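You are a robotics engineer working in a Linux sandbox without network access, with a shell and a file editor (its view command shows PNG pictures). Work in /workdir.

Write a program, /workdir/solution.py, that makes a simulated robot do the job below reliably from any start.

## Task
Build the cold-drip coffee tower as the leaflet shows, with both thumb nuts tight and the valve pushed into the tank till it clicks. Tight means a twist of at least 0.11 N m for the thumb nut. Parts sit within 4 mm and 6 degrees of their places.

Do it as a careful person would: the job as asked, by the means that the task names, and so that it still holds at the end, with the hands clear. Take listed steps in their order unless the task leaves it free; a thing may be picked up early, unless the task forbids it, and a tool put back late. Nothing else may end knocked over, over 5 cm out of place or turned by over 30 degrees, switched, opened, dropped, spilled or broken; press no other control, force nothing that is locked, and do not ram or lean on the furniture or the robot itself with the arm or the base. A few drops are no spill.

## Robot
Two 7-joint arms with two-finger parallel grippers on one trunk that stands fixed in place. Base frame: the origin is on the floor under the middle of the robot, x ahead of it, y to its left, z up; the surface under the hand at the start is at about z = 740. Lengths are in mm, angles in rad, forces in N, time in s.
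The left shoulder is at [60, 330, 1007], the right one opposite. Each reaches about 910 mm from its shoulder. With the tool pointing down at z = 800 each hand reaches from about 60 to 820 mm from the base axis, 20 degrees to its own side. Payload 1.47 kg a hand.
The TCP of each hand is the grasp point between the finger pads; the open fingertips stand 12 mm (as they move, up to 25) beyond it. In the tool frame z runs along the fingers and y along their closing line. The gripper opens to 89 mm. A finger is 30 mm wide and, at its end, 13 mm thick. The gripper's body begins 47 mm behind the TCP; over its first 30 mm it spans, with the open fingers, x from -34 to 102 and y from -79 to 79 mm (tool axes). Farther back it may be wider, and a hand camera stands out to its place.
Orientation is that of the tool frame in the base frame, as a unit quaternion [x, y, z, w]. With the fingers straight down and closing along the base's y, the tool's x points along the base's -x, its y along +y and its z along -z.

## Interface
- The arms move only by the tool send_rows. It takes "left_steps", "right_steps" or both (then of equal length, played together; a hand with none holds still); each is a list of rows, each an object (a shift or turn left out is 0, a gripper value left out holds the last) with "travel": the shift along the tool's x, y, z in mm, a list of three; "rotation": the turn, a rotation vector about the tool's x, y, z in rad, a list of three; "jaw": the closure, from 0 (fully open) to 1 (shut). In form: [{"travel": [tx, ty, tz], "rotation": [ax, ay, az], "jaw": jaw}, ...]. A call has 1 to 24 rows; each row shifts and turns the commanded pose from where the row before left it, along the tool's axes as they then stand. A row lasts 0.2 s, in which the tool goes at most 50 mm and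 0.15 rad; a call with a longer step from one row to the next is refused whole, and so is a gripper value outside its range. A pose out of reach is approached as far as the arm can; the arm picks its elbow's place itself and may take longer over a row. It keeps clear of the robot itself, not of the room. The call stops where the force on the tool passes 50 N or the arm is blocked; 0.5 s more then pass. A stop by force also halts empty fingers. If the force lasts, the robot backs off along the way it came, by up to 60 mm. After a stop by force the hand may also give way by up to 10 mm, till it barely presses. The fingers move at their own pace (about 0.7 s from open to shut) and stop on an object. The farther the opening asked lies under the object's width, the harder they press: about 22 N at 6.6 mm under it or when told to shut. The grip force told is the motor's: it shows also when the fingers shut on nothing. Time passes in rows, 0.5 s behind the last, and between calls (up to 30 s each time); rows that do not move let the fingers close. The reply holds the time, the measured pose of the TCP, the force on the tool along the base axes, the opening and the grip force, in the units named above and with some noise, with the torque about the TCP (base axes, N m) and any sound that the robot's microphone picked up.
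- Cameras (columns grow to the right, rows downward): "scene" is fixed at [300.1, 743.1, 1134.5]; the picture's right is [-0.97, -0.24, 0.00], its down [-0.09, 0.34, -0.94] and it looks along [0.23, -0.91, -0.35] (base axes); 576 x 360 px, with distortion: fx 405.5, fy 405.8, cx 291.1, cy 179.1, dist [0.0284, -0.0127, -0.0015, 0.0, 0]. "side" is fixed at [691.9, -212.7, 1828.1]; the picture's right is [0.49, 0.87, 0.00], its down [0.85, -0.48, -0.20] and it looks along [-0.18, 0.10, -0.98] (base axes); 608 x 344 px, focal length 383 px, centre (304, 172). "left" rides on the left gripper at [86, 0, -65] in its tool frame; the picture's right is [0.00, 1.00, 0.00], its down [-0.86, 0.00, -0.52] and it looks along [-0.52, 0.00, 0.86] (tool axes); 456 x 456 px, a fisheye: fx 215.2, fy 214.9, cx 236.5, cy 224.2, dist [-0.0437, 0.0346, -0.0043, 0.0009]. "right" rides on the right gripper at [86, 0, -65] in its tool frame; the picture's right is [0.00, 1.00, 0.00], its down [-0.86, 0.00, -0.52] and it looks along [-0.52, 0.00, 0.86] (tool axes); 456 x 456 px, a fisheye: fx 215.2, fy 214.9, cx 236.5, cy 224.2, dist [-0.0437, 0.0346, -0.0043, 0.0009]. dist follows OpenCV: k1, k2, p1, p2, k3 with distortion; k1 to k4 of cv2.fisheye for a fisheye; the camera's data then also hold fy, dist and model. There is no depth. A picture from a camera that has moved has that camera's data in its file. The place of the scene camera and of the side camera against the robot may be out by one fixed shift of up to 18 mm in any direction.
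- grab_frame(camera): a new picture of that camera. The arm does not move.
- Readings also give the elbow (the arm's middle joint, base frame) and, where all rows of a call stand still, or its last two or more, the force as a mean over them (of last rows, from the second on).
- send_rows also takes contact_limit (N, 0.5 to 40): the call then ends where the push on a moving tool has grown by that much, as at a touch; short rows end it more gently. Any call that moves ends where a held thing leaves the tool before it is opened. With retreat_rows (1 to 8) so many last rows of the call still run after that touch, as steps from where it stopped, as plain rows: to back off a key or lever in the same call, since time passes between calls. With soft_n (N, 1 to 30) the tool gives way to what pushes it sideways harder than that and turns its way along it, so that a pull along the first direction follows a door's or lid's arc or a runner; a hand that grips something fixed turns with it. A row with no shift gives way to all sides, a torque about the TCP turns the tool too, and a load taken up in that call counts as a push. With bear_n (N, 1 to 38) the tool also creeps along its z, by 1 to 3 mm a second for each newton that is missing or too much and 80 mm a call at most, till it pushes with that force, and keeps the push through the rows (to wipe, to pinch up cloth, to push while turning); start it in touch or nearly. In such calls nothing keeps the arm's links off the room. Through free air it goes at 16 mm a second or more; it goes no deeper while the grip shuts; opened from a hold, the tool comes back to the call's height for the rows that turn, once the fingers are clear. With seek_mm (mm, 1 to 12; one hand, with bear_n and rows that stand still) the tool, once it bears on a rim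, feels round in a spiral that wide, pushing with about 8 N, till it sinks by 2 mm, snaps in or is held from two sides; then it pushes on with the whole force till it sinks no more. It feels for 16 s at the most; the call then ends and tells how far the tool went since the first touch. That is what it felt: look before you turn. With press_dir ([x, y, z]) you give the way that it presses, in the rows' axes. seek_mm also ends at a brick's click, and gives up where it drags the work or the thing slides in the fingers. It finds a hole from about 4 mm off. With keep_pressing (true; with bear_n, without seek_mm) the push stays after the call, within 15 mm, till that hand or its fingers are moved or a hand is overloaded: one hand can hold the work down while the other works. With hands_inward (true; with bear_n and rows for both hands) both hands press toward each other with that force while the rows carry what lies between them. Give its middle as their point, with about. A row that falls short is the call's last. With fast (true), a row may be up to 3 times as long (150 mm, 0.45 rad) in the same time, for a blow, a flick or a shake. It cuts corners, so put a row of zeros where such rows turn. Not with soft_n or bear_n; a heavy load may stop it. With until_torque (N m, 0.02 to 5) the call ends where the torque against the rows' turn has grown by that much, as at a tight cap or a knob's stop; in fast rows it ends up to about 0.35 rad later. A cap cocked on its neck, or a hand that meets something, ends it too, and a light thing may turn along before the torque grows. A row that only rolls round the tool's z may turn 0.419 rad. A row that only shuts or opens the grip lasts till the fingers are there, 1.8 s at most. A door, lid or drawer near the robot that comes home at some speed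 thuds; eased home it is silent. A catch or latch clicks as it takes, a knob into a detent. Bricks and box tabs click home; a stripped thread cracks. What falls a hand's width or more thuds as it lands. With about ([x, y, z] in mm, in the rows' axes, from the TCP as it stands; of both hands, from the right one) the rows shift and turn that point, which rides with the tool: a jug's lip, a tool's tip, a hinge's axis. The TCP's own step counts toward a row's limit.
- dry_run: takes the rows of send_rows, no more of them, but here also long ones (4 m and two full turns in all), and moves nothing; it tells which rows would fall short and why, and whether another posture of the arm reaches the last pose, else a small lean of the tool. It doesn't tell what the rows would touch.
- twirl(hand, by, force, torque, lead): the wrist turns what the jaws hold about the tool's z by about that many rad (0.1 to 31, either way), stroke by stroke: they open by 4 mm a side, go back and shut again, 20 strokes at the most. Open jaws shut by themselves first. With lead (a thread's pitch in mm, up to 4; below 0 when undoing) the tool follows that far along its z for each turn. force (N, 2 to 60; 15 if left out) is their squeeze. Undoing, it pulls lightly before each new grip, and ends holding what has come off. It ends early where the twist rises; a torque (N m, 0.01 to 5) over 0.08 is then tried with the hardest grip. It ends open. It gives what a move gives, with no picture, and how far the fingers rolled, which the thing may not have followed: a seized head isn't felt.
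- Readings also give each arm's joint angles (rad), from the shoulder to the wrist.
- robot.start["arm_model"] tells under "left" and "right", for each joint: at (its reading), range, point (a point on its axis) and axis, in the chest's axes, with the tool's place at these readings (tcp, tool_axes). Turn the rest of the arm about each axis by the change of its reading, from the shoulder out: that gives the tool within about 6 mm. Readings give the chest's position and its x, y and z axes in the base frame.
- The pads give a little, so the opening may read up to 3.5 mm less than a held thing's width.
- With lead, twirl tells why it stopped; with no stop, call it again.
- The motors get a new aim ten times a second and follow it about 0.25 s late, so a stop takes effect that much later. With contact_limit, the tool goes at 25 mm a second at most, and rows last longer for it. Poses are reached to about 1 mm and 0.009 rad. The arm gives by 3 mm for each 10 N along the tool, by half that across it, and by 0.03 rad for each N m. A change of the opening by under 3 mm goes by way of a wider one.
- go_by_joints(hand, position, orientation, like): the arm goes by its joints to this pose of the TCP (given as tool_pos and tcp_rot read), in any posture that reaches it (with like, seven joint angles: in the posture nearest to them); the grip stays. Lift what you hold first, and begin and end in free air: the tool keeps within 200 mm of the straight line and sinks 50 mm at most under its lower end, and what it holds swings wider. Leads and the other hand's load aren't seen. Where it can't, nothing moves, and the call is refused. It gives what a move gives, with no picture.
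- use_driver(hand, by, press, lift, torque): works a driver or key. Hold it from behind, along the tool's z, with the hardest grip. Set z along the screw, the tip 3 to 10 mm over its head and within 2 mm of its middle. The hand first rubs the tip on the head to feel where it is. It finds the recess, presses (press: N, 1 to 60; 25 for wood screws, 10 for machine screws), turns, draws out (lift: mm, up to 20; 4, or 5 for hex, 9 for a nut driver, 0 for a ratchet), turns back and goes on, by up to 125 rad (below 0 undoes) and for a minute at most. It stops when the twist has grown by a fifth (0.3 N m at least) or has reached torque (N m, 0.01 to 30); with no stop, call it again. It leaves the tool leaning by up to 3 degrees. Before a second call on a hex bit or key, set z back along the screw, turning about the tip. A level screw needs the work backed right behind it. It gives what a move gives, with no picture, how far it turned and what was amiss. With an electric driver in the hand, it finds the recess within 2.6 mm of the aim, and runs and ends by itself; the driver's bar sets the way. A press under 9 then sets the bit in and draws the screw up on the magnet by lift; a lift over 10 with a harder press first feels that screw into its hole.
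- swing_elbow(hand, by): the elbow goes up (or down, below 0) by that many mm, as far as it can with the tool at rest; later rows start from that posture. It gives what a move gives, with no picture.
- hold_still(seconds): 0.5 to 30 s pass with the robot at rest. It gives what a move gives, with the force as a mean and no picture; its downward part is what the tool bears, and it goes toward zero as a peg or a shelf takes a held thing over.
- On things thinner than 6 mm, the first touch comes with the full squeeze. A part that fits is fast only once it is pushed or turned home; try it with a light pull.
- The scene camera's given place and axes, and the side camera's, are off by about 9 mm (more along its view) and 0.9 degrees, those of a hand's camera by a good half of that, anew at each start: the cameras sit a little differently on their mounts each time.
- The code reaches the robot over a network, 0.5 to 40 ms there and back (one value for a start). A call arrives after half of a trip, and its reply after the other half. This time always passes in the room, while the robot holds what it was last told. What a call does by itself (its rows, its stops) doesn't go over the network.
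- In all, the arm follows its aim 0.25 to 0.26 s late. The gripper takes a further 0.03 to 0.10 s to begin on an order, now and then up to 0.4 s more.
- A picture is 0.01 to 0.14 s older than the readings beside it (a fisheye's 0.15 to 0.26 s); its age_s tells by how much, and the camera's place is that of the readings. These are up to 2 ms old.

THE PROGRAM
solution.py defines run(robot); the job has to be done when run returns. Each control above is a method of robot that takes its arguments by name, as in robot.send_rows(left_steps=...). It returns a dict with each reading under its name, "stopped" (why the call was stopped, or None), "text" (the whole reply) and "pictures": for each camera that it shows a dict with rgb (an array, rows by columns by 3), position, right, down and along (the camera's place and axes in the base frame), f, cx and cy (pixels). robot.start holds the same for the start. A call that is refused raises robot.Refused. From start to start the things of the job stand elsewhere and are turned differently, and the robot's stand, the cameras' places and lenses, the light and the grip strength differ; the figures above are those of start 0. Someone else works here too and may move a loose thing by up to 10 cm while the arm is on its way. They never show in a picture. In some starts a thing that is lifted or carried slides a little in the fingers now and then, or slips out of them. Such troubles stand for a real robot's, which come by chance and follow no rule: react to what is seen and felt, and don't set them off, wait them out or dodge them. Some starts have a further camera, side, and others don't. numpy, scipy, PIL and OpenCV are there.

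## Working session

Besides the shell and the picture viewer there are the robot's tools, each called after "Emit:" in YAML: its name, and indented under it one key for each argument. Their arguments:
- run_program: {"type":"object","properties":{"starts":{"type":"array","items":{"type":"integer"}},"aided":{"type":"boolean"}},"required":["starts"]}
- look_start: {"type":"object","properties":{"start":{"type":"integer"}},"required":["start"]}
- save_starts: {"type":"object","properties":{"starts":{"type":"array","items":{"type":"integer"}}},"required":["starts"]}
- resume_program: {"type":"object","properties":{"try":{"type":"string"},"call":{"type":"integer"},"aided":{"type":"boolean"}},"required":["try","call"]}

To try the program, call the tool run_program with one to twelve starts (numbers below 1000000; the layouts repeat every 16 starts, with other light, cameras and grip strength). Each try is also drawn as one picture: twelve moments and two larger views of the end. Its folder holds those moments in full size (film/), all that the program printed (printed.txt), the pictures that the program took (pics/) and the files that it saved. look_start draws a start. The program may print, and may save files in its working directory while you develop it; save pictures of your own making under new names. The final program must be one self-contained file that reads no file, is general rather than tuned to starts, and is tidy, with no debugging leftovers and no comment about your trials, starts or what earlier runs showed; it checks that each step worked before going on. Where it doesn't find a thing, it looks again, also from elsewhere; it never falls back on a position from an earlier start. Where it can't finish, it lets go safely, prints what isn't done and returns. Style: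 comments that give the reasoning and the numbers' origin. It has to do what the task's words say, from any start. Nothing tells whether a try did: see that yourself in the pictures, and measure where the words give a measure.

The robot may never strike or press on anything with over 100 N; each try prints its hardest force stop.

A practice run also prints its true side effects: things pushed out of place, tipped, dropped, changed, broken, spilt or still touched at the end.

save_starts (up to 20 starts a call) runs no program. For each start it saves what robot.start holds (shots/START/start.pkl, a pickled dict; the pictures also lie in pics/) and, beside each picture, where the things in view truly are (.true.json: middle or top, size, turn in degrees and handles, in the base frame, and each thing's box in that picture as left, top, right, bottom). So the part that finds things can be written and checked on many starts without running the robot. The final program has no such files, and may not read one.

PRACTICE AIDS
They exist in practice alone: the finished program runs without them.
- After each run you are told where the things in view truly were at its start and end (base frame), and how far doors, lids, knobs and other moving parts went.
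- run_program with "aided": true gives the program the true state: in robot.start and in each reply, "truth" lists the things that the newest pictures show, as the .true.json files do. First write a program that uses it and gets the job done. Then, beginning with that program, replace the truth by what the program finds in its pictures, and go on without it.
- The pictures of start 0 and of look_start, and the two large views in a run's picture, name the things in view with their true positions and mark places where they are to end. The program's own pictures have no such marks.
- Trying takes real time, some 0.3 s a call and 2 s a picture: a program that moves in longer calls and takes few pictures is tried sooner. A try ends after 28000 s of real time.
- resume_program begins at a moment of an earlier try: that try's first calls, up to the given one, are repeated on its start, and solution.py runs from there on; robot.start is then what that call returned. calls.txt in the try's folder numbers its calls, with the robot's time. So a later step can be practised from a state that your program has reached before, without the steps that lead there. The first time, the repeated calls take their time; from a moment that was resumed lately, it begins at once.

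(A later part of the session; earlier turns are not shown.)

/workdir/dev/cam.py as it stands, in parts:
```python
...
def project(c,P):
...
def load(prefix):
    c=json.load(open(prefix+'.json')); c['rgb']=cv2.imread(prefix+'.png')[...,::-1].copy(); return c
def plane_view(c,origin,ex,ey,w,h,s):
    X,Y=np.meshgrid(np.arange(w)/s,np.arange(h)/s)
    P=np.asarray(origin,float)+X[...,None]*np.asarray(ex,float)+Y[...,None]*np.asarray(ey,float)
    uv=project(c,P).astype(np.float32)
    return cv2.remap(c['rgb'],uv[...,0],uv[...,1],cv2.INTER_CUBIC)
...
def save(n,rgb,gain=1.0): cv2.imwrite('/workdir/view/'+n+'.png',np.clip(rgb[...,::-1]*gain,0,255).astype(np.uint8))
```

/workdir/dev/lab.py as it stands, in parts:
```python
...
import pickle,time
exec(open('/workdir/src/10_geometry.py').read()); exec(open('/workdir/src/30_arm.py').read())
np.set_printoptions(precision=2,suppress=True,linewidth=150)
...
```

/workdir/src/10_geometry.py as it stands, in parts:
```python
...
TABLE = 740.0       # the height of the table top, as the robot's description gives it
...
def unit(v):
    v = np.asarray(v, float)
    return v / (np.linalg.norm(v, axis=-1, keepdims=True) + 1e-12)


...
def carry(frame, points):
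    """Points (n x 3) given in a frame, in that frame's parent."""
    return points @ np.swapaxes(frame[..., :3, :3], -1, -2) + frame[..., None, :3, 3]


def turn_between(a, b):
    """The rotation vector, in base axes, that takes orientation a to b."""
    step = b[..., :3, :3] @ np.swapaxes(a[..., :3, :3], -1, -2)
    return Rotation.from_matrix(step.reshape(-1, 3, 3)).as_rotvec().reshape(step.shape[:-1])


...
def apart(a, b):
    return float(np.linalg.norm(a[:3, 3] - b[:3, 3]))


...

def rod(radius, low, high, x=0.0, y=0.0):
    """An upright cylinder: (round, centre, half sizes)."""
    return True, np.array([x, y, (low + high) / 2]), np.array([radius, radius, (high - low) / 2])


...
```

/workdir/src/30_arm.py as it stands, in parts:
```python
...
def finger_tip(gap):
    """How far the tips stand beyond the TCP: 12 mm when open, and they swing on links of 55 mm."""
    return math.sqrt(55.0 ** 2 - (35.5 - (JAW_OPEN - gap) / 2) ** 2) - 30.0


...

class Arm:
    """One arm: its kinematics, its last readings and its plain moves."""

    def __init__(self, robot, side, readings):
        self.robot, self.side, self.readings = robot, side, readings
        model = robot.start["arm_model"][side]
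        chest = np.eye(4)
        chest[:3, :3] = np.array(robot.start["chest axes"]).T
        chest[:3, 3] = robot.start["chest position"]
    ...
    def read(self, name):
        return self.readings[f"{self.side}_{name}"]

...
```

```bash
cd /workdir; cat > dev/t8.py <<'E'
import sys,pickle,glob; sys.path.insert(0,'/workdir/dev')
from cam import *
np.set_printoptions(precision=2,suppress=True,linewidth=200)
ims=[]
for f in sorted(glob.glob('/workdir/runs/01[12]*/survey.pkl')):
    d=pickle.load(open(f,'rb')); out=[]
    for side in ('left','right'):
        cs=[r['pictures'][side] for r in d['log'] if r['side']==side]
        body=np.array([np.median(c['rgb'][400:430,190:280].reshape(-1,3),0) for c in cs])
        tb=[]
        for c in cs:
            P=np.array([(x,y,740) for x in range(420,760,10) for y in range(-600,500,10)]); uv=project(c,P).round().astype(int)
            ok=(np.hypot(*(uv-[236,224]).T)<170)&(uv[:,1]<270)
            px=c['rgb'][uv[ok,1],uv[ok,0]].astype(float); v=px.sum(1); tb.append(np.median(px[v>np.percentile(v,75)],0))
        tb=np.array(tb); m=np.median(tb,0)
        out.append(f"{side[0]} tb {m} g {tb[:,1].min():.0f}-{tb[:,1].max():.0f} r/g {(tb[:,0]/tb[:,1]).std():.3f} body {np.median(body,0)} {body[:,1].min():.0f}-{body[:,1].max():.0f}")
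    print(f.split('/')[3],*out)
    ims.append(cv2.resize(d['log'][13]['pictures']['right']['rgb'][:380],None,fx=.8,fy=.8,interpolation=cv2.INTER_AREA))
save('t8',np.vstack([np.hstack(ims[i:i+4]) for i in range(0,16,4)]))
E
python dev/t8.py
```

```text
011_start16 l tb [140. 143. 142.] g 139-154 r/g 0.004 body [93. 93. 96.] 71-119 r tb [123. 127. 126.] g 109-158 r/g 0.005 body [93. 96. 97.] 82-134
011_start17 l tb [157.  155.5 148. ] g 142-175 r/g 0.004 body [108. 110. 106.] 98-138 r tb [162. 162. 153.] g 125-182 r/g 0.003 body [111. 111. 104.] 94-131
011_start18 l tb [141. 138. 130.] g 127-146 r/g 0.003 body [100.  98.  93.] 79-116 r tb [148. 149. 144.] g 126-157 r/g 0.005 body [97. 99. 97.] 92-144
011_start19 l tb [159. 157. 147.] g 138-166 r/g 0.003 body [124. 120. 111.] 99-137 r tb [154. 151. 141.] g 126-172 r/g 0.005 body [113. 112. 107.] 91-150
011_start20 l tb [204. 189. 168.] g 160-208 r/g 0.005 body [149. 137. 124.] 106-169 r tb [185. 178. 162.] g 138-185 r/g 0.004 body [131. 126. 114.] 100-175
011_start21 l tb [141. 147. 146.] g 128-154 r/g 0.003 body [91. 95. 95.] 78-123 r tb [157. 154. 148.] g 123-187 r/g 0.004 body [103. 101.  98.] 83-145
011_start22 l tb [160. 158. 154.] g 136-173 r/g 0.003 body [116. 116. 112.] 90-151 r tb [169. 162. 154.] g 121-184 r/g 0.005 body [114. 110. 105.] 91-159
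011_start23 l tb [181. 175. 157.] g 155-193 r/g 0.004 body [127. 124. 111.] 100-146 r tb [175. 167. 148.] g 115-183 r/g 0.004 body [117. 113. 102.] 89-160
011_start24 l tb [145. 138. 123.] g 96-155 r/g 0.014 body [101.  97.  86.] 73-126 r tb [150. 144. 134.] g 118-156 r/g 0.006 body [107. 104.  97.] 85-140
011_start26 l tb [153. 156. 153.] g 132-167 r/g 0.003 body [104. 105. 104.] 82-129 r tb [145. 147. 145.] g 114-175 r/g 0.007 body [102. 105. 108.] 89-146
011_start27 l tb [160. 166. 163.] g 148-175 r/g 0.003 body [116. 120. 117.] 93-149 r tb [145. 144. 138.] g 106-159 r/g 0.003 body [102. 101.  96.] 79-135
011_start28 l tb [150. 145. 137.] g 136-163 r/g 0.004 body [114. 108. 102.] 85-128 r tb [148. 143. 132.] g 119-155 r/g 0.003 body [104. 101.  93.] 88-149
012_start29 l tb [183. 175. 156.] g 149-192 r/g 0.004 body [128. 123. 113.] 98-152 r tb [171.5 168.  152.5] g 136-187 r/g 0.004 body [121. 118. 111.] 96-173
012_start30 l tb [152. 151. 145.] g 140-157 r/g 0.004 body [109. 107. 105.] 83-129 r tb [156. 155. 147.] g 95-176 r/g 0.016 body [104. 103.  98.] 84-153
012_start31 l tb [157. 136. 122.] g 110-149 r/g 0.020 body [115. 101.  94.] 76-126 r tb [139. 135. 125.] g 85-143 r/g 0.009 body [97. 94. 87.] 74-130
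012_start57 l tb [148.  151.5 153. ] g 126-175 r/g 0.004 body [108. 112. 115.] 95-143 r tb [130. 137. 138.] g 107-147 r/g 0.006 body [ 97. 103. 104.] 87-133
```

View /workdir/view/t8.png

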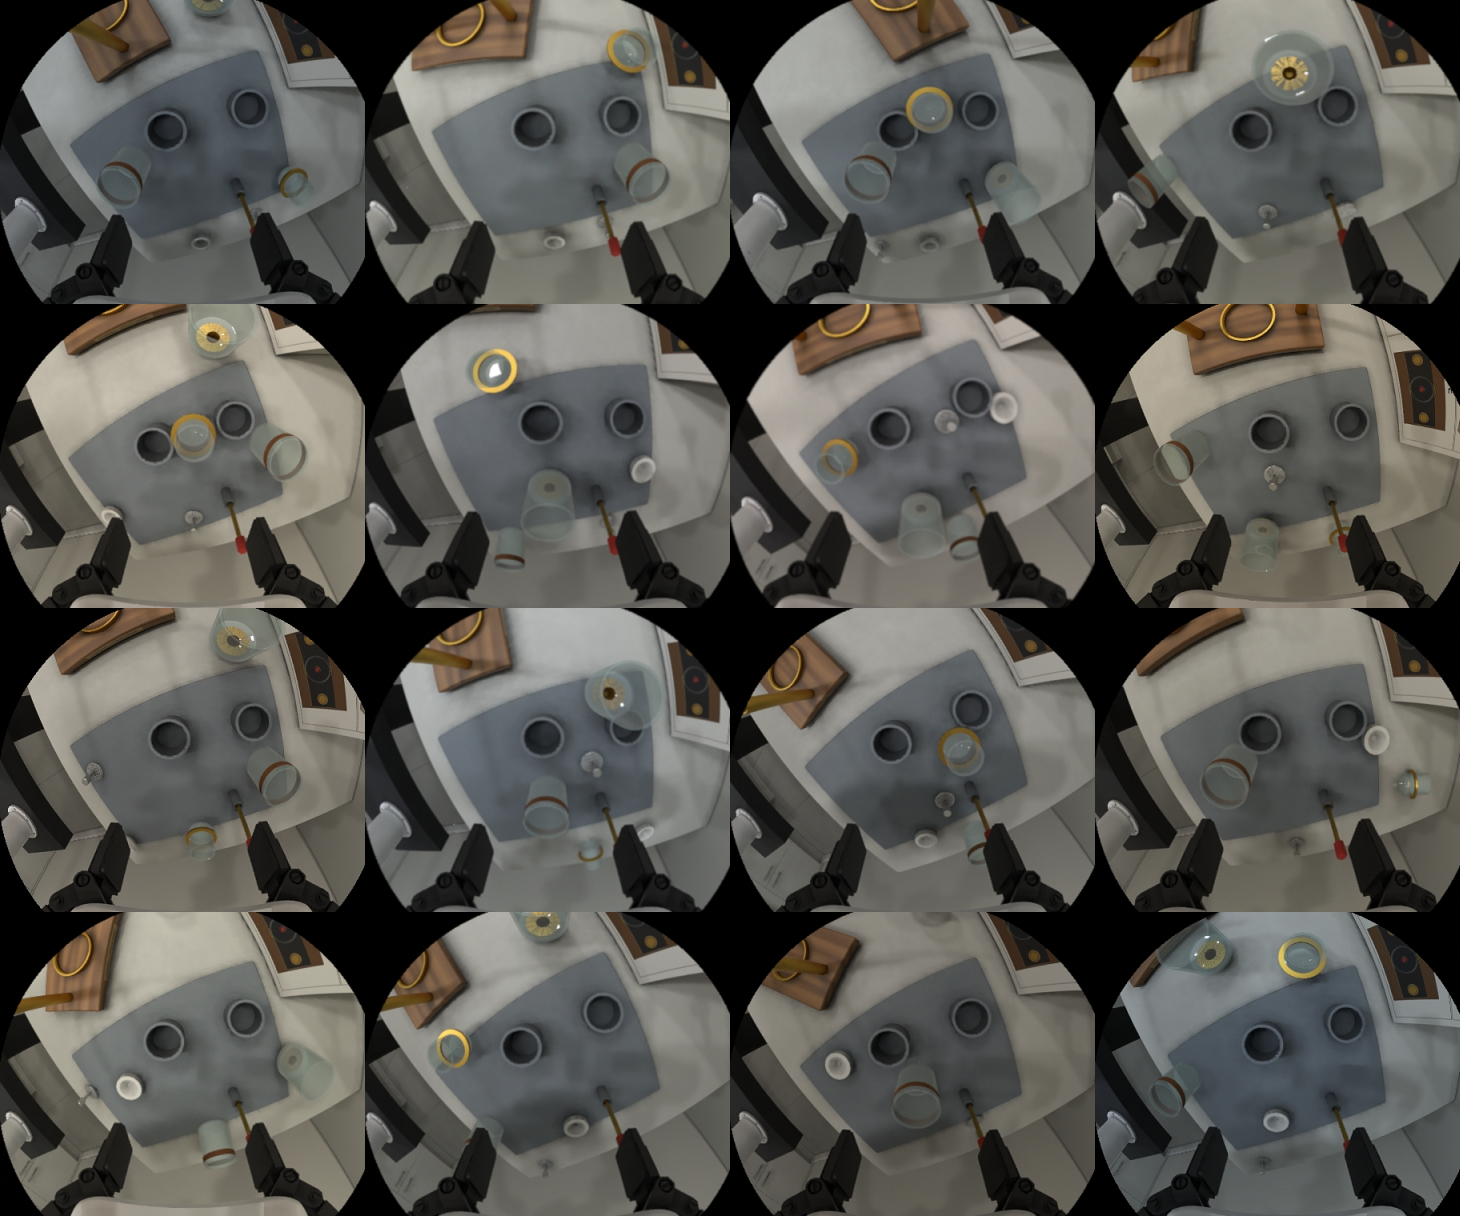

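```bash
cd /workdir; cat > dev/t9.py <<'E'
import sys,pickle,glob; sys.path.insert(0,'/workdir/dev')
from cam import *
for f in sorted(glob.glob('/workdir/src/[1-3]*.py')): exec(open(f).read())
d=pickle.load(open('/workdir/runs/011_start16/survey.pkl','rb'))
T={t['name']:t for r in d['log'] for t in r['truth']}
for n in ('tower leaflet','scrap tray','shelf board','glassware board'): print(T[n])
t=T['tower leaflet']; a=math.radians(t['yaw']); ex=np.array([math.cos(a),math.sin(a),0]); b=np.cross(UP,ex); up=UP*math.cos(math.radians(30))+b*.5
ims=[]
for i in (1,5,7,8,11,18):
    r=d['log'][i]; c=r['pictures'][r['side']]
    ims.append(plane_view(c,np.array(t['centre'])-240*ex+180*up,ex,-up,480,360,1))
save('t9',np.vstack([np.hstack(ims[:3]),np.hstack(ims[3:])]),1.3)
c=d['log'][3]['pictures']['left']; print({k:v for k,v in c.items() if k!='rgb'})
E
python dev/t9.py; ls runs/009_start41 | head -80 | tr '\n' ' '
```

```text
{'name': 'tower leaflet', 'centre': [810.0, -120.0, 873.0], 'size': [420.0, 193.0, 265.0], 'yaw': -90.0, 'tilt': 0, 'foot_top_z': [740.0, 1005.0]}
{'name': 'scrap tray', 'centre': [585.0, 460.0, 755.0], 'size': [140.0, 170.0, 30.0], 'yaw': -90.0, 'tilt': 0, 'foot_top_z': [740.0, 770.0]}
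{'name': 'shelf board', 'centre': [522.0, 129.0, 750.0], 'size': [240.0, 320.0, 20.0], 'yaw': -94.0, 'tilt': 0, 'foot_top_z': [740.0, 760.0]}
{'name': 'glassware board', 'centre': [525.0, -385.0, 762.0], 'size': [240.0, 320.0, 44.0], 'yaw': -90.0, 'tilt': 0, 'foot_top_z': [740.0, 784.0]}
{'position': array([ 629.5,  165.6, 1142.9]), 'right': array([ 0.1605, -0.987 , -0.0028]), 'down': array([-0.9466, -0.1547,  0.2826]), 'along': array([-0.2794, -0.0427, -0.9592]), 'f': 215.2, 'cx': 236.5, 'cy': 224.2, 'fy': 214.9, 'dist': array([-0.0437,  0.0346, -0.0043,  0.0009]), 'model': 'fisheye', 'age_s': 0.179}
calls.txt film film.png pics printed.txt snap_000_carafe_pre.pkl snap_001_carafe_own.pkl snap_002_carafe_hover.pkl snap_003_carafe_in.pkl snap_004_carafe_after.pkl snap_005_shelf_pre.pkl snap_006_shelf_own.pkl snap_007_shelf_hover.pkl snap_008_shelf_in.pkl snap_009_shelf_after.pkl snap_010_chamber_pre.pkl snap_011_chamber_own.pkl snap_012_chamber_hover.pkl snap_013_chamber_in.pkl snap_014_chamber_after.pkl snap_015_disc_pre.pkl snap_016_disc_own.pkl snap_017_disc_hover.pkl snap_018_disc_in.pkl snap_019_disc_after.pkl snap_020_spreader_pre.pkl snap_021_spreader_own.pkl snap_022_spreader_hover.pkl snap_023_spreader_in.pkl snap_024_spreader_after.pkl snap_025_shelf_pre.pkl snap_026_shelf_own.pkl snap_027_shelf_hover.pkl snap_028_shelf_in.pkl snap_029_shelf_after.pkl snap_030_nut_pre.pkl snap_031_nut_own.pkl snap_032_nut_hover.pkl snap_033_nut_in.pkl snap_034_nut_after.pkl snap_035_nut_pre.pkl snap_036_nut_own.pkl snap_037_nut_hover.pkl snap_038_nut_in.pkl snap_039_nut_after.pkl snap_040_tank_pre.pkl snap_041_tank_own.pkl snap_042_tank_hover.pkl snap_043_tank_in.pkl snap_044_tank_after.pkl snap_045_valve_pre.pkl snap_046_valve_own.pkl snap_047_valve_hover.pkl snap_048_valve_in.pkl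 snap_049_valve_after.pkl snap_050_lid_pre.pkl snap_051_lid_own.pkl snap_052_lid_hover.pkl snap_053_lid_in.pkl snap_054_lid_after.pkl solution.py 
```

View /workdir/view/t9.png

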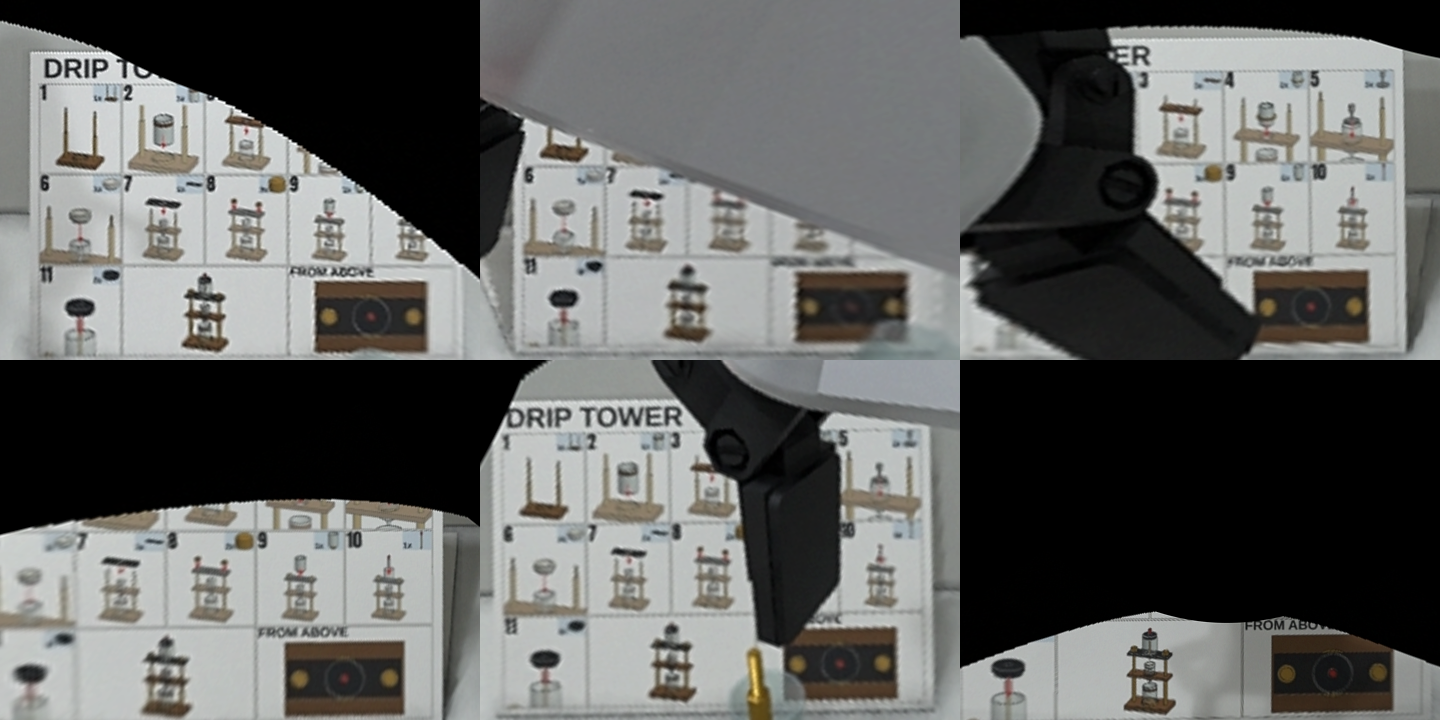

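```bash
cd /workdir; cat > dev/t9.py <<'E'
import sys,pickle,glob; sys.path.insert(0,'/workdir/dev')
from cam import *
for f in sorted(glob.glob('/workdir/src/[1-3]*.py')): exec(open(f).read())
ims=[]
for f in sorted(glob.glob('/workdir/runs/01[12]*/survey.pkl')):
    d=pickle.load(open(f,'rb'))
    T={t['name']:t for r in d['log'] for t in r['truth']}
    t=T['tower leaflet']; a=math.radians(t['yaw']); ex=np.array([math.cos(a),math.sin(a),0]); b=np.cross(UP,ex); up=UP*math.cos(math.radians(30))+b*.5
    o=np.array([*t['centre'][:2],740])-96.5*b
    st=[]
    for r in d['log']:
        c=r['pictures'][r['side']]; c=dict(c); im=c['rgb'].copy(); im[250:]=0; c['rgb']=im
        v=plane_view(c,o-230*ex+330*up,ex,-up,460,350,1).astype(float); v[cv2.erode((v.sum(-1)>20).astype(np.uint8),np.ones((15,15)))==0]=np.nan; st.append(v)
    m=np.nan_to_num(np.nanmedian(st,0)); ims.append(m)
save('t9',cv2.resize(np.vstack([np.hstack(ims[i:i+4]) for i in range(0,16,4)]),None,fx=.7,fy=.7,interpolation=cv2.INTER_AREA),1.3)
m=np.median(ims,0); save('t9b',cv2.resize(m,None,fx=2,fy=2),1.3)
E
python dev/t9.py 2>/dev/null
```

```text
(no output)
```

View /workdir/view/t9.png

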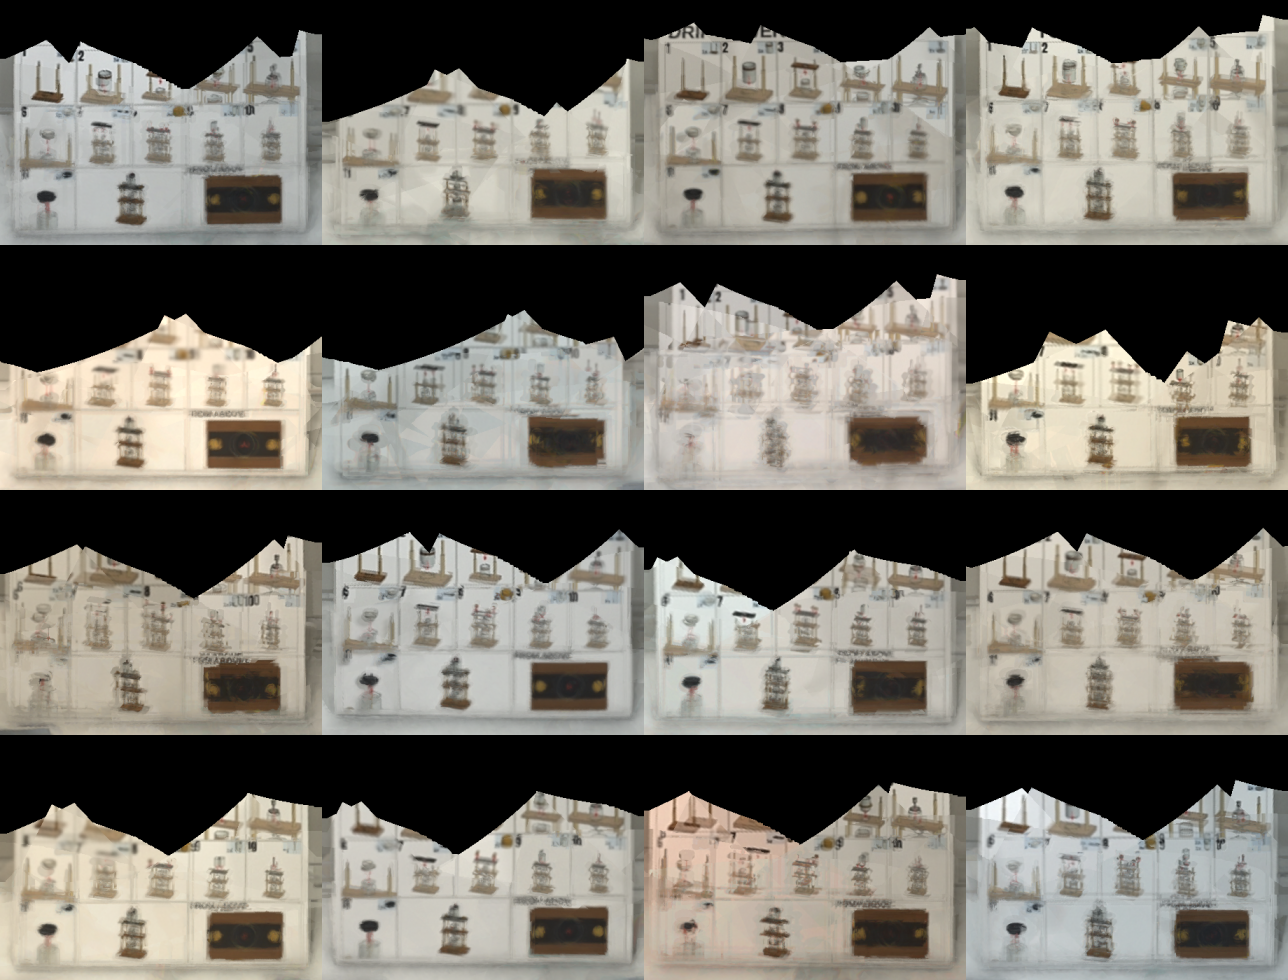

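View /workdir/view/t9b.png

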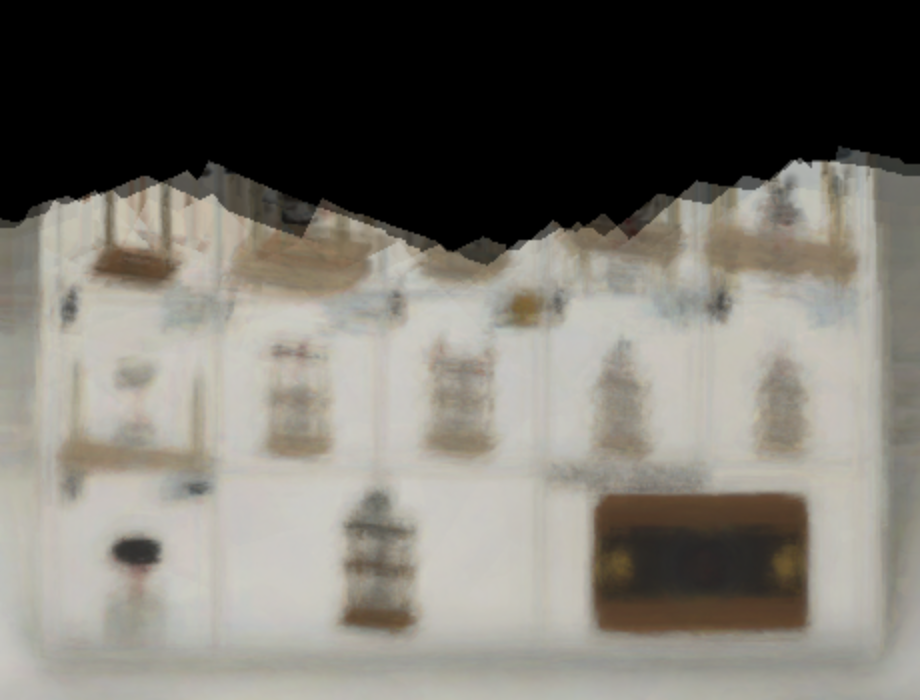

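```bash
cd /workdir; python - <<'E'
s=open('src/10_geometry.py').read()
s=s[:s.index('def rod(')].rstrip()+'\n'
open('src/10_geometry.py','w').write(s)
E
cat > src/20_parts.py <<'E'


# ------------------------------------------------------------------ shapes

# What a surface looks like; each is one bit in a picture's colour map. Glass has no colour.
GLASS, BRASS, WOOD, RED, DARK, WHITE, SLATE, STEEL = 0, 1, 2, 4, 8, 16, 32, 64


def circle(radius, z, count=None):
    """Points on a level circle, each with its tangent: n x 6."""
    count = count or 8 + 2 * int(radius / 4)
    angles = (np.arange(count) + 0.5) * 2 * math.pi / count
    cos, sin = np.cos(angles), np.sin(angles)
    return np.c_[radius * cos, radius * sin, np.full(count, z), -sin, cos, np.zeros(count)]


class Rod:
    """An upright cylinder, tube (with bore) or cone (with top, its upper radius).

    shows names those of its edges that stand out in pictures: foot, side, top and bore.
    """

    def __init__(self, radius, low, high, colour, shows="", bore=0.0, top=None, x=0.0, y=0.0):
        top = radius if top is None else top
        self.colour, self.bore, self.core = colour, bore, min(radius, top)
        self.centre = np.array([x, y, (low + high) / 2])
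        self.half = np.array([max(radius, top)] * 2 + [(high - low) / 2])
        shift, slope = np.array([x, y, 0.0]), (top - radius) / (high - low)
        rings = {"foot": (radius, low), "top": (top, high), "bore": (bore, high)}
        self.edges = [circle(*rings[name]) + np.r_[shift, 0, 0, 0] for name in rings if name in shows]
        count = 2 + min(4, int((high - low) / 10))
        heights = low + (np.arange(count) + 0.5) / count * (high - low)
        self.sides = [(x, y, z, radius + slope * (z - low), slope, side)
                      for z in heights for side in (-1, 1) if "side" in shows]
        rings = [circle(radius + slope * (z - low), z, 6) for z in heights[::2]]
        self.face = np.vstack(rings + [circle((top + bore) / 2, high, 8)])[:, :3] + shift
        self.skin = shift + np.vstack([circle(radius + slope * (z - low), z, 12 if top > 8 else 4)[:, :3]
                                       for z in np.linspace(low, high, 2 + int((high - low) / 20))])

    def sideways(self, points):
        return np.hypot(points[..., 0], points[..., 1]) - self.half[0]

    def crossing(self, points, rays, enter, leave):
        """Whether rays meet the wall between two of their parameters."""
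        x, y, dx, dy = points[..., 0], points[..., 1], rays[..., 0], rays[..., 1]
        nearest = np.clip(-(x * dx + y * dy) / (dx * dx + dy * dy), enter, leave)
        near, first, last = ((x + t * dx) ** 2 + (y + t * dy) ** 2 for t in (nearest, enter, leave))
        return (near < (self.core - 0.5) ** 2) & (np.maximum(first, last) > (self.bore + 0.5) ** 2)


class Slab:
    """A box; shows names the edges that stand out in pictures: foot and top."""

    def __init__(self, length, width, low, high, colour, shows="", x=0.0, y=0.0):
        self.colour, self.sides = colour, []
        self.centre = np.array([x, y, (low + high) / 2])
        self.half = np.array([length, width, high - low]) / 2
        counts = [2 + int(math.sqrt(size) / 1.6) for size in (length, width)]
        xs, ys = ((np.arange(n) + 0.5) / n * 2 - 1 for n in counts)
        rim = np.array([(u, side, 1, 1, 0, 0) for u in xs for side in (-1, 1)]
                       + [(side, v, 1, 0, 1, 0) for v in ys for side in (-1, 1)])
        self.edges = [rim * np.r_[self.half * [1, 1, up], 1, 1, 1] + np.r_[self.centre, 0, 0, 0]
                      for name, up in (("foot", -1), ("top", 1)) if name in shows]
        self.face = self.centre + self.half * np.array([(u, v, 1) for u in xs for v in ys[[0, -1]]])
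        self.skin = self.centre + self.half * np.array(
            [(u, v, w) for u in np.linspace(-1, 1, 9) for v in (-1, 0, 1) for w in (-1, 1)])

    def sideways(self, points):
        x, y = (np.abs(points[..., i]) - self.half[i] for i in (0, 1))
        return np.hypot(np.maximum(x, 0), np.maximum(y, 0)) + np.minimum(np.maximum(x, y), 0)

    def crossing(self, points, rays, enter, leave):
        for axis in (0, 1):
            enter, leave = clip_rays(points[..., axis], rays[..., axis], self.half[axis], enter, leave)
        return enter < leave


def clip_rays(start, rate, half, enter, leave):
    """Narrows the rays' parameters to a layer; 0.5 mm of skin is spared, so a face doesn't hide itself."""
    middle, reach = -start / rate, float(half - 0.5) / np.abs(rate)
    return np.maximum(enter, middle - reach), np.minimum(leave, middle + reach)


class Kind:
    """A kind of thing, built of solids around its own z, with z = 0 at its foot.

    The first solid is the one that gives the thing away in pictures. leans lists the angles
    from upright, in degrees, at which it can lie at rest; marks are further edges on it.
    """

    def __init__(self, name, solids, leans=(0,), marks=(), round_=True):
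        self.name, self.solids, self.leans, self.round = name, solids, np.radians(leans), round_
        self.edges = np.vstack([edge for solid in solids for edge in solid.edges] + list(marks))
        self.sides = np.array([side for solid in solids for side in solid.sides]).reshape(-1, 6)
        self.skin = np.vstack([solid.skin for solid in solids])
        self.key = solids[0]

    def distance(self, points):
        """Signed distance of points, given in the thing's frame, from it."""
        best = np.inf
        for solid in self.solids:
            local = points - solid.centre
            side, end = solid.sideways(local), np.abs(local[..., 2]) - solid.half[2]
            outside = np.hypot(np.maximum(side, 0), np.maximum(end, 0))
            best = np.minimum(best, outside + np.minimum(np.maximum(side, end), 0))
        return best

    def hides(self, points, eye):
        """Whether the thing stands between points and an eye, all given in its frame."""
        points = points.astype(np.float32)
        rays, hidden = (eye + 1e-3 - points).astype(np.float32), np.zeros(points.shape[:-1], bool)
        for solid in self.solids:
            if solid.colour != GLASS:
                local = points - solid.centre.astype(np.float32)
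                enter, leave = clip_rays(local[..., 2], rays[..., 2], solid.half[2], 0.0, 1.0)
                hidden |= (enter < leave) & solid.crossing(local, rays, enter, leave)
        return hidden

    def outline(self, eyes):
        """Edge points and their tangents (n x k x 6) as eyes (n x 1 x 3) in the thing's frame see them."""
        x, y, z, radius, slope, side = self.sides.T
        dx, dy = eyes[..., 0] - x, eyes[..., 1] - y
        # A cone's side turns out of sight where its normal is square to the line of sight.
        cosine = (radius + slope * (eyes[..., 2] - z)) / np.hypot(dx, dy)
        angle = np.arctan2(dy, dx) + side * np.arccos(np.clip(cosine, -1, 1))
        cos, sin = np.cos(angle), np.sin(angle)
        sides = np.stack([x + radius * cos, y + radius * sin, z + 0 * cos, slope * cos, slope * sin, 1 + 0 * cos], -1)
        fixed = np.broadcast_to(self.edges, (len(eyes),) + self.edges.shape)
        return np.hstack([fixed, sides]), np.hstack([np.ones(fixed.shape[:2], bool), np.abs(cosine) < 0.9])

    def balls(self, frame):
        return np.c_[carry(frame, self.skin), np.zeros(len(self.skin))]


class Thing:
    """A thing of some kind, at the pose where it was last seen."""

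    def __init__(self, kind, frame):
        self.kind, self.pose = kind, frame

    @property
    def middle(self):
        return carry(self.pose, self.kind.skin).mean(0)


# ------------------------------------------------------------------ the things
# All sizes are in mm, measured on the parts in close pictures.

POSTS = (-66.0, 66.0)       # the stand's two rods, along its x


def shelf(name, colour, hole):
    holes = [circle(20.5, 11)] + [circle(hole, 11) + [x, 0, 0, 0, 0, 0] for x in POSTS]
    return Kind(name, [Slab(168, 58, 0, 11, colour, "top foot")], marks=holes, round_=False)


def board(name, fittings):
    return Kind(name, [Slab(320, 240, 0, 8, SLATE, "top")] + fittings, round_=False)


STAND = Kind("stand", [Slab(175, 110, 0, 22, WOOD, "top foot"), Rod(34, 22, 28, BRASS, "top bore", bore=30)]
             + [Rod(radius, low, high, BRASS, "side", x=x) for x in POSTS
                for radius, low, high in ((7.25, 22, 135), (4.75, 135, 225), (2.5, 225, 248))], round_=False)
OAK_SHELF, BLACK_SHELF = shelf("oak shelf", WOOD, 5.75), shelf("black shelf", DARK, 3.75)
CARAFE = Kind("carafe", [Rod(28.5, 59, 70, WOOD, "top foot side", bore=28), Rod(28, 0, 75, GLASS, "top foot side")],
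              leans=(0, 90))
CHAMBER = Kind("grounds chamber", [Rod(26, 36, 40, BRASS, "top foot bore", bore=19.5), Rod(3.3, 0, 9, GLASS),
                                   Rod(3.3, 9, 18, GLASS, top=19.5), Rod(19.5, 18, 70, GLASS, "top side")],
               leans=(0, 0, 72, 102))
FILTER = Kind("filter disc", [Rod(16, 0, 3, STEEL, "top foot"), Rod(2.5, 3, 25, STEEL, "side"),
                              Rod(6, 25, 38, STEEL, "top side")], leans=(0, 0, 106))
SPREADER = Kind("drip spreader", [Rod(21, 7, 17, WHITE, "top foot side bore", bore=17), Rod(16, 0, 7, WHITE, "foot")],
                leans=(0, 0, 0, 180))
NUT = Kind("thumb nut", [Rod(12.5, 0, 15, BRASS, "top foot side"), Rod(12.5, 15, 18, BRASS, "top", top=9.5)],
           leans=(0, 90))
TANK = Kind("water tank", [Rod(11, 0, 7, BRASS, "top", bore=4), Rod(11, 7, 15, GLASS, top=19.5),
                           Rod(19.5, 15, 27, GLASS, "side"), Rod(29, 27, 97, GLASS, "top foot side")],
            leans=(0, 0, 51, 90))
VALVE = Kind("drip valve", [Rod(6, 100, 123, RED, "top foot side"), Rod(3, 14, 100, BRASS, "side"),
                            Rod(4, 0, 14, DARK, "side")], leans=(0, 89))
LID = Kind("tank lid", [Rod(29, 7, 17, DARK, "top foot side bore", bore=6.75), Rod(25, 0, 7, DARK, "foot")],
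           leans=(0, 0, 0, 180))
SHELF_BOARD = board("shelf board", [Slab(50, 10, 8, 20, SLATE, "top", x=x, y=y) for x in (15, 110) for y in (-42, 42)])
GLASS_BOARD = board("glassware board", [Rod(8.5, 8, 44, SLATE, "top side", x=60, y=-60),
                                        Rod(25, 8, 36, SLATE, "top bore", bore=20, x=110, y=48),
                                        Rod(25, 8, 44, SLATE, "top bore", bore=20, x=2, y=63)])
# The leaflet's frame lies in the sheet, at its lower edge; the dark picture "from above" gives it away.
LEAFLET = Kind("leaflet", [Slab(106, 68, -2, 0, DARK | WOOD, "top", x=120.5, y=49),
                           Slab(420, 306, -6, 0, WHITE, "top", y=153)], leans=(60,), round_=False)
TRAY = Kind("scrap tray", [Slab(170, 140, 0, 30, RED, "top")], round_=False)
E
cat > src/25_sight.py <<'E'


# ------------------------------------------------------------------ pictures

class Camera:
    """A hand camera: its lens, how it really sits on its mount, and its colour cast."""

    def __init__(self, picture):
        self.focal = np.array([picture["f"], picture["fy"]], np.float32)
        self.centre = np.array([picture["cx"], picture["cy"]], np.float32)
        self.bend = [float(k) for k in picture["dist"][::-1]] + [1.0]
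        self.mount = np.eye(4)      # from the given pose to the true one
        self.white = None           # the table's colour as this camera shows it

    def pixels(self, points):
        """Where points given in the camera's frame show: the fisheye model of cv2."""
        points = points.astype(np.float32)
        across = np.hypot(points[..., 0], points[..., 1]) + 1e-6
        angle = np.minimum(np.arctan2(across, points[..., 2]), 1.5)
        scale = 0.0
        for k in self.bend:
            scale = scale * angle * angle + k
        return points[..., :2] * (scale * angle / across)[..., None] * self.focal + self.centre

    def rays(self, pixels):
        flat = (pixels - self.centre) / self.focal
        angle = bent = np.linalg.norm(flat, axis=1)
        for _ in range(8):
            angle = bent / np.polyval(self.bend, angle ** 2)
        return np.c_[unit(flat) * np.sin(angle)[:, None], np.cos(angle)]

    def calibrate(self, views):
        """Finds the mount's error from features that several views share, and the colour cast.

        The rays to one feature from two places must lie in one plane with those places.
        """
        sift, matcher, found = cv2.SIFT_create(contrastThreshold=0.015), cv2.BFMatcher(), []
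        for view in views:
            grey = cv2.resize(cv2.cvtColor(view.rgb, cv2.COLOR_RGB2GRAY), None, fx=1.5, fy=1.5)
            free = cv2.erode(view.free.astype(np.uint8), np.ones((7, 7)))
            keys, looks = sift.detectAndCompute(grey, cv2.resize(free, grey.shape[::-1]))
            # SIFT counts from a corner a quarter of a pixel off; resizing counts from the picture's edge.
            found.append((self.rays((np.array([key.pt for key in keys]) + 0.25) / 1.5 - 0.5), looks))
        pairs = np.array([(i, j, *found[i][0][best.queryIdx], *found[j][0][best.trainIdx])
                          for i in range(len(views)) for j in range(i) if apart(views[i].given, views[j].given) > 30
                          for best, second in matcher.knnMatch(found[i][1], found[j][1], k=2)
                          if best.distance < 0.7 * second.distance])
        first, second = pairs[:, :2].astype(int).T
        given = np.array([view.given for view in views])

        def misses(error):
            poses = given @ pose(error[:3], error[3:] / 200)
            a = np.einsum("nij,nj->ni", poses[first, :3, :3], pairs[:, 2:5])
            b = np.einsum("nij,nj->ni", poses[second, :3, :3], pairs[:, 5:])
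            base = poses[first, :3, 3] - poses[second, :3, 3]
            spread = np.linalg.norm(np.hstack([np.cross(a, base), np.cross(b, base)]), axis=1)
            return np.append(self.focal[0] * np.sum(np.cross(a, b) * base, 1) / spread, error / 30)

        error = np.zeros(6)
        for tolerance in (3, 1, 0.3):
            error = least_squares(misses, error, loss="cauchy", f_scale=tolerance).x
        self.mount = pose(error[:3], error[3:] / 200)
        # The lit table top is the brightest large surface under the hands.
        table = np.mgrid[420:760:10, -600:500:10, TABLE:TABLE + 1].reshape(3, -1).T
        colours = np.vstack([view.rgb[rows[free], columns[free]] for view in views
                             for rows, columns, free in [view.cells(table)]]).astype(float)
        self.white = np.median(colours[colours.sum(1) > np.percentile(colours.sum(1), 70)], axis=0)


class View:
    """One picture from a hand camera."""

    def __init__(self, camera, picture, tool, gap):
        self.camera, self.rgb = camera, picture["rgb"]
        axes = Rotation.from_matrix(np.array([picture["right"], picture["down"], picture["along"]]).T)
        self.given = pose(picture["position"], axes.as_rotvec())
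        self.tool, self.gap = tool, gap
        self.mask_hand()

    @property
    def pose(self):
        return self.given @ self.camera.mount

    def pixels(self, points):
        frame = self.pose
        return self.camera.pixels((points - frame[:3, 3]) @ frame[:3, :3])

    def mask_hand(self):
        """Marks as free what is neither beyond the lens's rim nor behind the hand itself."""
        free = np.zeros(self.rgb.shape[:2], np.uint8)
        cv2.circle(free, tuple(int(c) for c in self.camera.centre), int(1.06 * self.camera.focal[0]), 1, -1)
        for corners in hand_outline(self.gap):
            hull = cv2.convexHull(self.pixels(carry(self.tool, corners)).round().astype(np.int32))
            cv2.fillConvexPoly(free, hull, 0)
        free[[0, -1]] = free[:, [0, -1]] = 0
        self.free = cv2.erode(free, np.ones((3, 3))) > 0

    def cells(self, points):
        """The rows and columns at which points show, and whether the picture is free there."""
        columns, rows = np.moveaxis(np.clip(self.pixels(points) + 0.5, 0, len(self.rgb) - 1).astype(np.intp), -1, 0)
        return rows, columns, self.free[rows, columns]
E
cat >> src/30_arm.py <<'E'
E
python - <<'E'
s=open('/workdir/src/30_arm.py').read()
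s=s.replace('''class Arm:''','''def hand_outline(gap):
    """What the hand's own camera sees of it, as the corners of some boxes in the tool frame."""
    tip, half = finger_tip(gap), gap / 2
    boxes = [((-15, 15), (half, half + 7), (tip - 38, tip)), ((-8, 8), (half, half + 14), (tip - 38, tip - 3)),
             ((-16, 16), (half + 1, half + 24), (tip - 58, tip - 36)), ((-20, 20), (half - 8, half + 32), (-75, tip - 52))]
    boxes += [(x, (-y[0], -y[1]), z) for x, y, z in boxes] + [((-30, 33), (-50, 50), (-110, -47))]
    return [np.array([(u, v, w) for u in x for v in np.linspace(*y, 5) for w in z], float) for x, y, z in boxes]


class Arm:''',1)
open('/workdir/src/30_arm.py','w').write(s)
E
cat > dev/data.py <<'E'
"loads the src modules and the survey data"
import sys,pickle,glob,time,os
for f in sorted(glob.glob('/workdir/src/*.py')): exec(compile(open(f).read(),f,'exec'))
cv2.setNumThreads(1)
np.set_printoptions(precision=2,suppress=True,linewidth=200)
def save(n,rgb,gain=1.0): cv2.imwrite('/workdir/view/'+n+'.png',np.clip(rgb[...,::-1]*gain,0,255).astype(np.uint8))
SURVEYS=sorted(glob.glob('/workdir/runs/01[12]*/survey.pkl'))
NAMES={'drip stand':STAND,'small carafe':CARAFE,'oak shelf':OAK_SHELF,'grounds chamber':CHAMBER,'filter disc':FILTER,'drip spreader':SPREADER,'black shelf':BLACK_SHELF,'thumb nut':NUT,'water tank':TANK,'drip valve':VALVE,'tank lid':LID,'glassware board':GLASS_BOARD,'shelf board':SHELF_BOARD,'tower leaflet':LEAFLET,'scrap tray':TRAY}
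def views_of(log):
    cams={}; views=[]
    for r in log:
        s=r.get('side') or list(r['pictures'])[0]; p=r['pictures'][s]; rd=r['readings']
        if s not in cams: cams[s]=Camera(p)
        v=View(cams[s],p,pose(rd[s+'_tool_pos'],Rotation.from_quat(rd[s+'_tcp_rot']).as_rotvec()),rd[s+'_finger_gap']); v.tag=r.get('tag'); v.truth=r['truth']; v.side=s; views.append(v)
    return cams,views
def true_thing(t):
    k=NAMES[t['name']]; a=math.radians(t['yaw'])
    if k is LEAFLET:
        T=pose([*t['centre'][:2],740],[0,0,a])@pose([0,-96.5,0],[math.pi/3,0,0])
    else: T=pose([*t['centre'][:2],t['foot_top_z'][0]],[0,0,a+(math.pi/2 if k in (GLASS_BOARD,SHELF_BOARD,TRAY) else 0)])
    th=Thing(k,T); th.t=t; return th
def true_things(views):
    out={}
    for v in views:
        for t in v.truth:
            key=t['name'] if t['name']!='thumb nut' else (round(t['centre'][0]/8),round(t['centre'][1]/8))
            out.setdefault(key,true_thing(t))
    return list(out.values())
def load(path,tags=None):
    c=path+'.cal%s'%(tags or '')
    log=pickle.load(open(path,'rb'))['log'] if path.endswith('.pkl') else [pickle.load(open(f,'rb')) for f in sorted(glob.glob(path+'/snap_*.pkl'))]
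    cams,views=views_of(log)
    if not os.path.exists(c):
        for s,cam in cams.items(): cam.calibrate([v for v in views if v.side==s and (tags is None or v.tag==tags)])
        pickle.dump({s:(cam.mount,cam.white) for s,cam in cams.items()},open(c,'wb'))
    for s,x in pickle.load(open(c,'rb')).items(): cams[s].mount,cams[s].white=x
    for v in views: v.mask_hand()
    return cams,views
E
cat > dev/t10.py <<'E'
exec(open('/workdir/dev/data.py').read())
for f in SURVEYS:
    t=time.time(); a,_=load(f); b,_=load(f,'high')
    e=lambda m:np.r_[m[:3,3],np.degrees(turn_between(np.eye(4),m))]
    print(f.split('/')[3],'%.0f'%(time.time()-t),*[f"{s[0]} {e(a[s].mount)} d {e(b[s].mount)-e(a[s].mount)}" for s in a])
cams,views=load('/workdir/runs/009_start41')
ims=[]
for i in (0,1,6,16,31,46):
    v=views[i]; im=cv2.resize(v.rgb,None,fx=1,fy=1).copy(); cs,_=cv2.findContours(v.free.astype(np.uint8),cv2.RETR_LIST,cv2.CHAIN_APPROX_NONE); cv2.drawContours(im,cs,-1,(0,255,0),1); ims.append(im)
save('t10',np.vstack([np.hstack(ims[:3]),np.hstack(ims[3:])]),1.3)
E
python dev/t10.py
```

```text
011_start16 20 l [  1.02   6.32 -13.81   0.04  -0.51  -0.01] d [ 1.   -2.25 -7.71 -0.06 -0.12  0.18] r [-0.81  1.55 -8.01 -0.05  0.29  0.28] d [  0.04  -6.37 -22.32  -0.01   0.14  -0.11]
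011_start17 14 l [  2.59   3.88 -14.37  -0.09   0.07  -0.35] d [  0.81  -4.46 -22.57  -0.12  -0.1    0.34] r [-2.17 -2.82  3.11  0.02 -0.29 -0.32] d [ 0.28 -1.   -6.64 -0.01  0.   -0.01]
011_start18 16 l [ 0.43  1.54 -8.75 -0.23  0.05 -0.08] d [  0.49  -4.63 -11.08  -0.17  -0.07  -0.16] r [-4.79  0.74 -4.78  0.18  0.29  0.13] d [-2.45  0.88  0.28 -0.01  0.46 -0.66]
011_start19 20 l [ 1.31  2.88 -2.46  0.33 -0.41  0.53] d [ 3.53 -3.49 -0.82 -0.11 -0.53  0.62] r [ 3.75 -1.55  6.07 -0.66  0.29 -0.14] d [-0.88 -1.24 -4.75 -0.02  0.14  0.04]
011_start20 16 l [ 0.56  2.55 -6.77  0.35  0.21 -0.29] d [  2.55  -4.88 -19.78  -0.05  -0.29   0.53] r [ 1.25 -3.93 -1.45 -0.61  0.06  0.31] d [-0.23 -0.5  -1.41 -0.02  0.17 -0.34]
011_start21 16 l [ 4.07 -4.64 -4.41 -0.56  0.12 -0.38] d [ 1.91 -3.5  -9.52 -0.11 -0.24  0.45] r [ 3.38  5.37  4.47 -0.54 -0.26  0.53] d [  0.46  -4.33 -15.01  -0.13   0.12  -0.22]
011_start22 19 l [  3.74  -4.47 -15.5   -0.11  -0.41   0.26] d [ 1.22 -0.68  3.13 -0.25 -0.18  0.14] r [4.11 6.11 3.54 0.13 0.37 0.4 ] d [-0.99 -0.17 -1.48 -0.02  0.25 -0.48]
011_start23 25 l [-1.21 -2.67  0.02  0.25  0.11  0.11] d [ 1.    0.12  5.1  -0.06 -0.18  0.27] r [-2.29 -1.48 -5.65 -0.38 -0.67 -0.5 ] d [-0.28 -4.89 -8.95 -0.48  0.06  0.12]
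011_start24 31 l [ 3.89  9.02 11.59  0.08  0.01  0.29] d [ 0.9  -0.28 -0.65 -0.02 -0.1   0.09] r [-1.43 -8.32 -2.73 -0.66  0.97  0.28] d [-4.12  4.25 -1.06  0.24  0.63 -0.8 ]
011_start26 23 l [ 3.72 -0.43  3.84 -0.34 -0.65  1.03] d [-3.08  2.01  6.48  0.13  0.3   0.24] r [ 0.54 -0.46 -1.34 -0.17  0.31 -0.46] d [ -1.39  -2.01 -10.07  -0.09   0.27  -0.06]
011_start27 18 l [ 0.19  2.04 -1.91  0.08 -0.8   0.89] d [ 2.49  2.26  3.18 -0.14 -0.29  0.5 ] r [-0.2  -4.63 -1.69 -0.67 -0.73 -0.08] d [-2.64  3.97 -5.87  0.33  0.15  0.28]
011_start28 17 l [ 2.67  5.37 -5.33 -0.3  -0.06 -0.75] d [ 0.28  0.16 -2.85  0.04 -0.04  0.05] r [ 0.6   2.87  5.55 -0.57 -0.05 -0.18] d [ -2.69  -2.04 -15.29  -0.08   0.2    0.57]
012_start29 15 l [ 3.35  4.37 -6.82  0.35 -1.02  0.37] d [ 1.64  2.1  14.45  0.   -0.2   0.1 ] r [-1.1  -1.33 -9.41 -0.49  0.45 -0.13] d [ 0.03  1.05 -0.87  0.17  0.04 -0.09]
012_start30 16 l [ 0.71 -0.47 -4.21 -0.37 -0.41  0.63] d [ 2.95  0.42 -1.74 -0.04 -0.34  0.32] r [-1.53 -2.44 -1.28 -0.    0.48 -0.52] d [-1.65 -0.13 -5.58 -0.05  0.2  -0.13]
012_start31 20 l [ 5.03  4.31  6.47 -0.91  0.13  0.19] d [  1.02  -3.49 -11.39  -0.04  -0.09   0.13] r [ 1.33 -4.88 -1.7  -0.5   0.11  0.1 ] d [ -2.62  -3.72 -15.71  -0.08   0.35  -0.29]
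012_start57 22 l [-5.16  1.69 -3.85 -0.63  0.12  0.36] d [ 0.26  2.29  4.72  0.28 -0.06  0.08] r [ 1.18 -1.5  -3.03  0.28 -0.51 -0.52] d [-0.52 -2.42 -9.2  -0.02  0.06  0.08]
```

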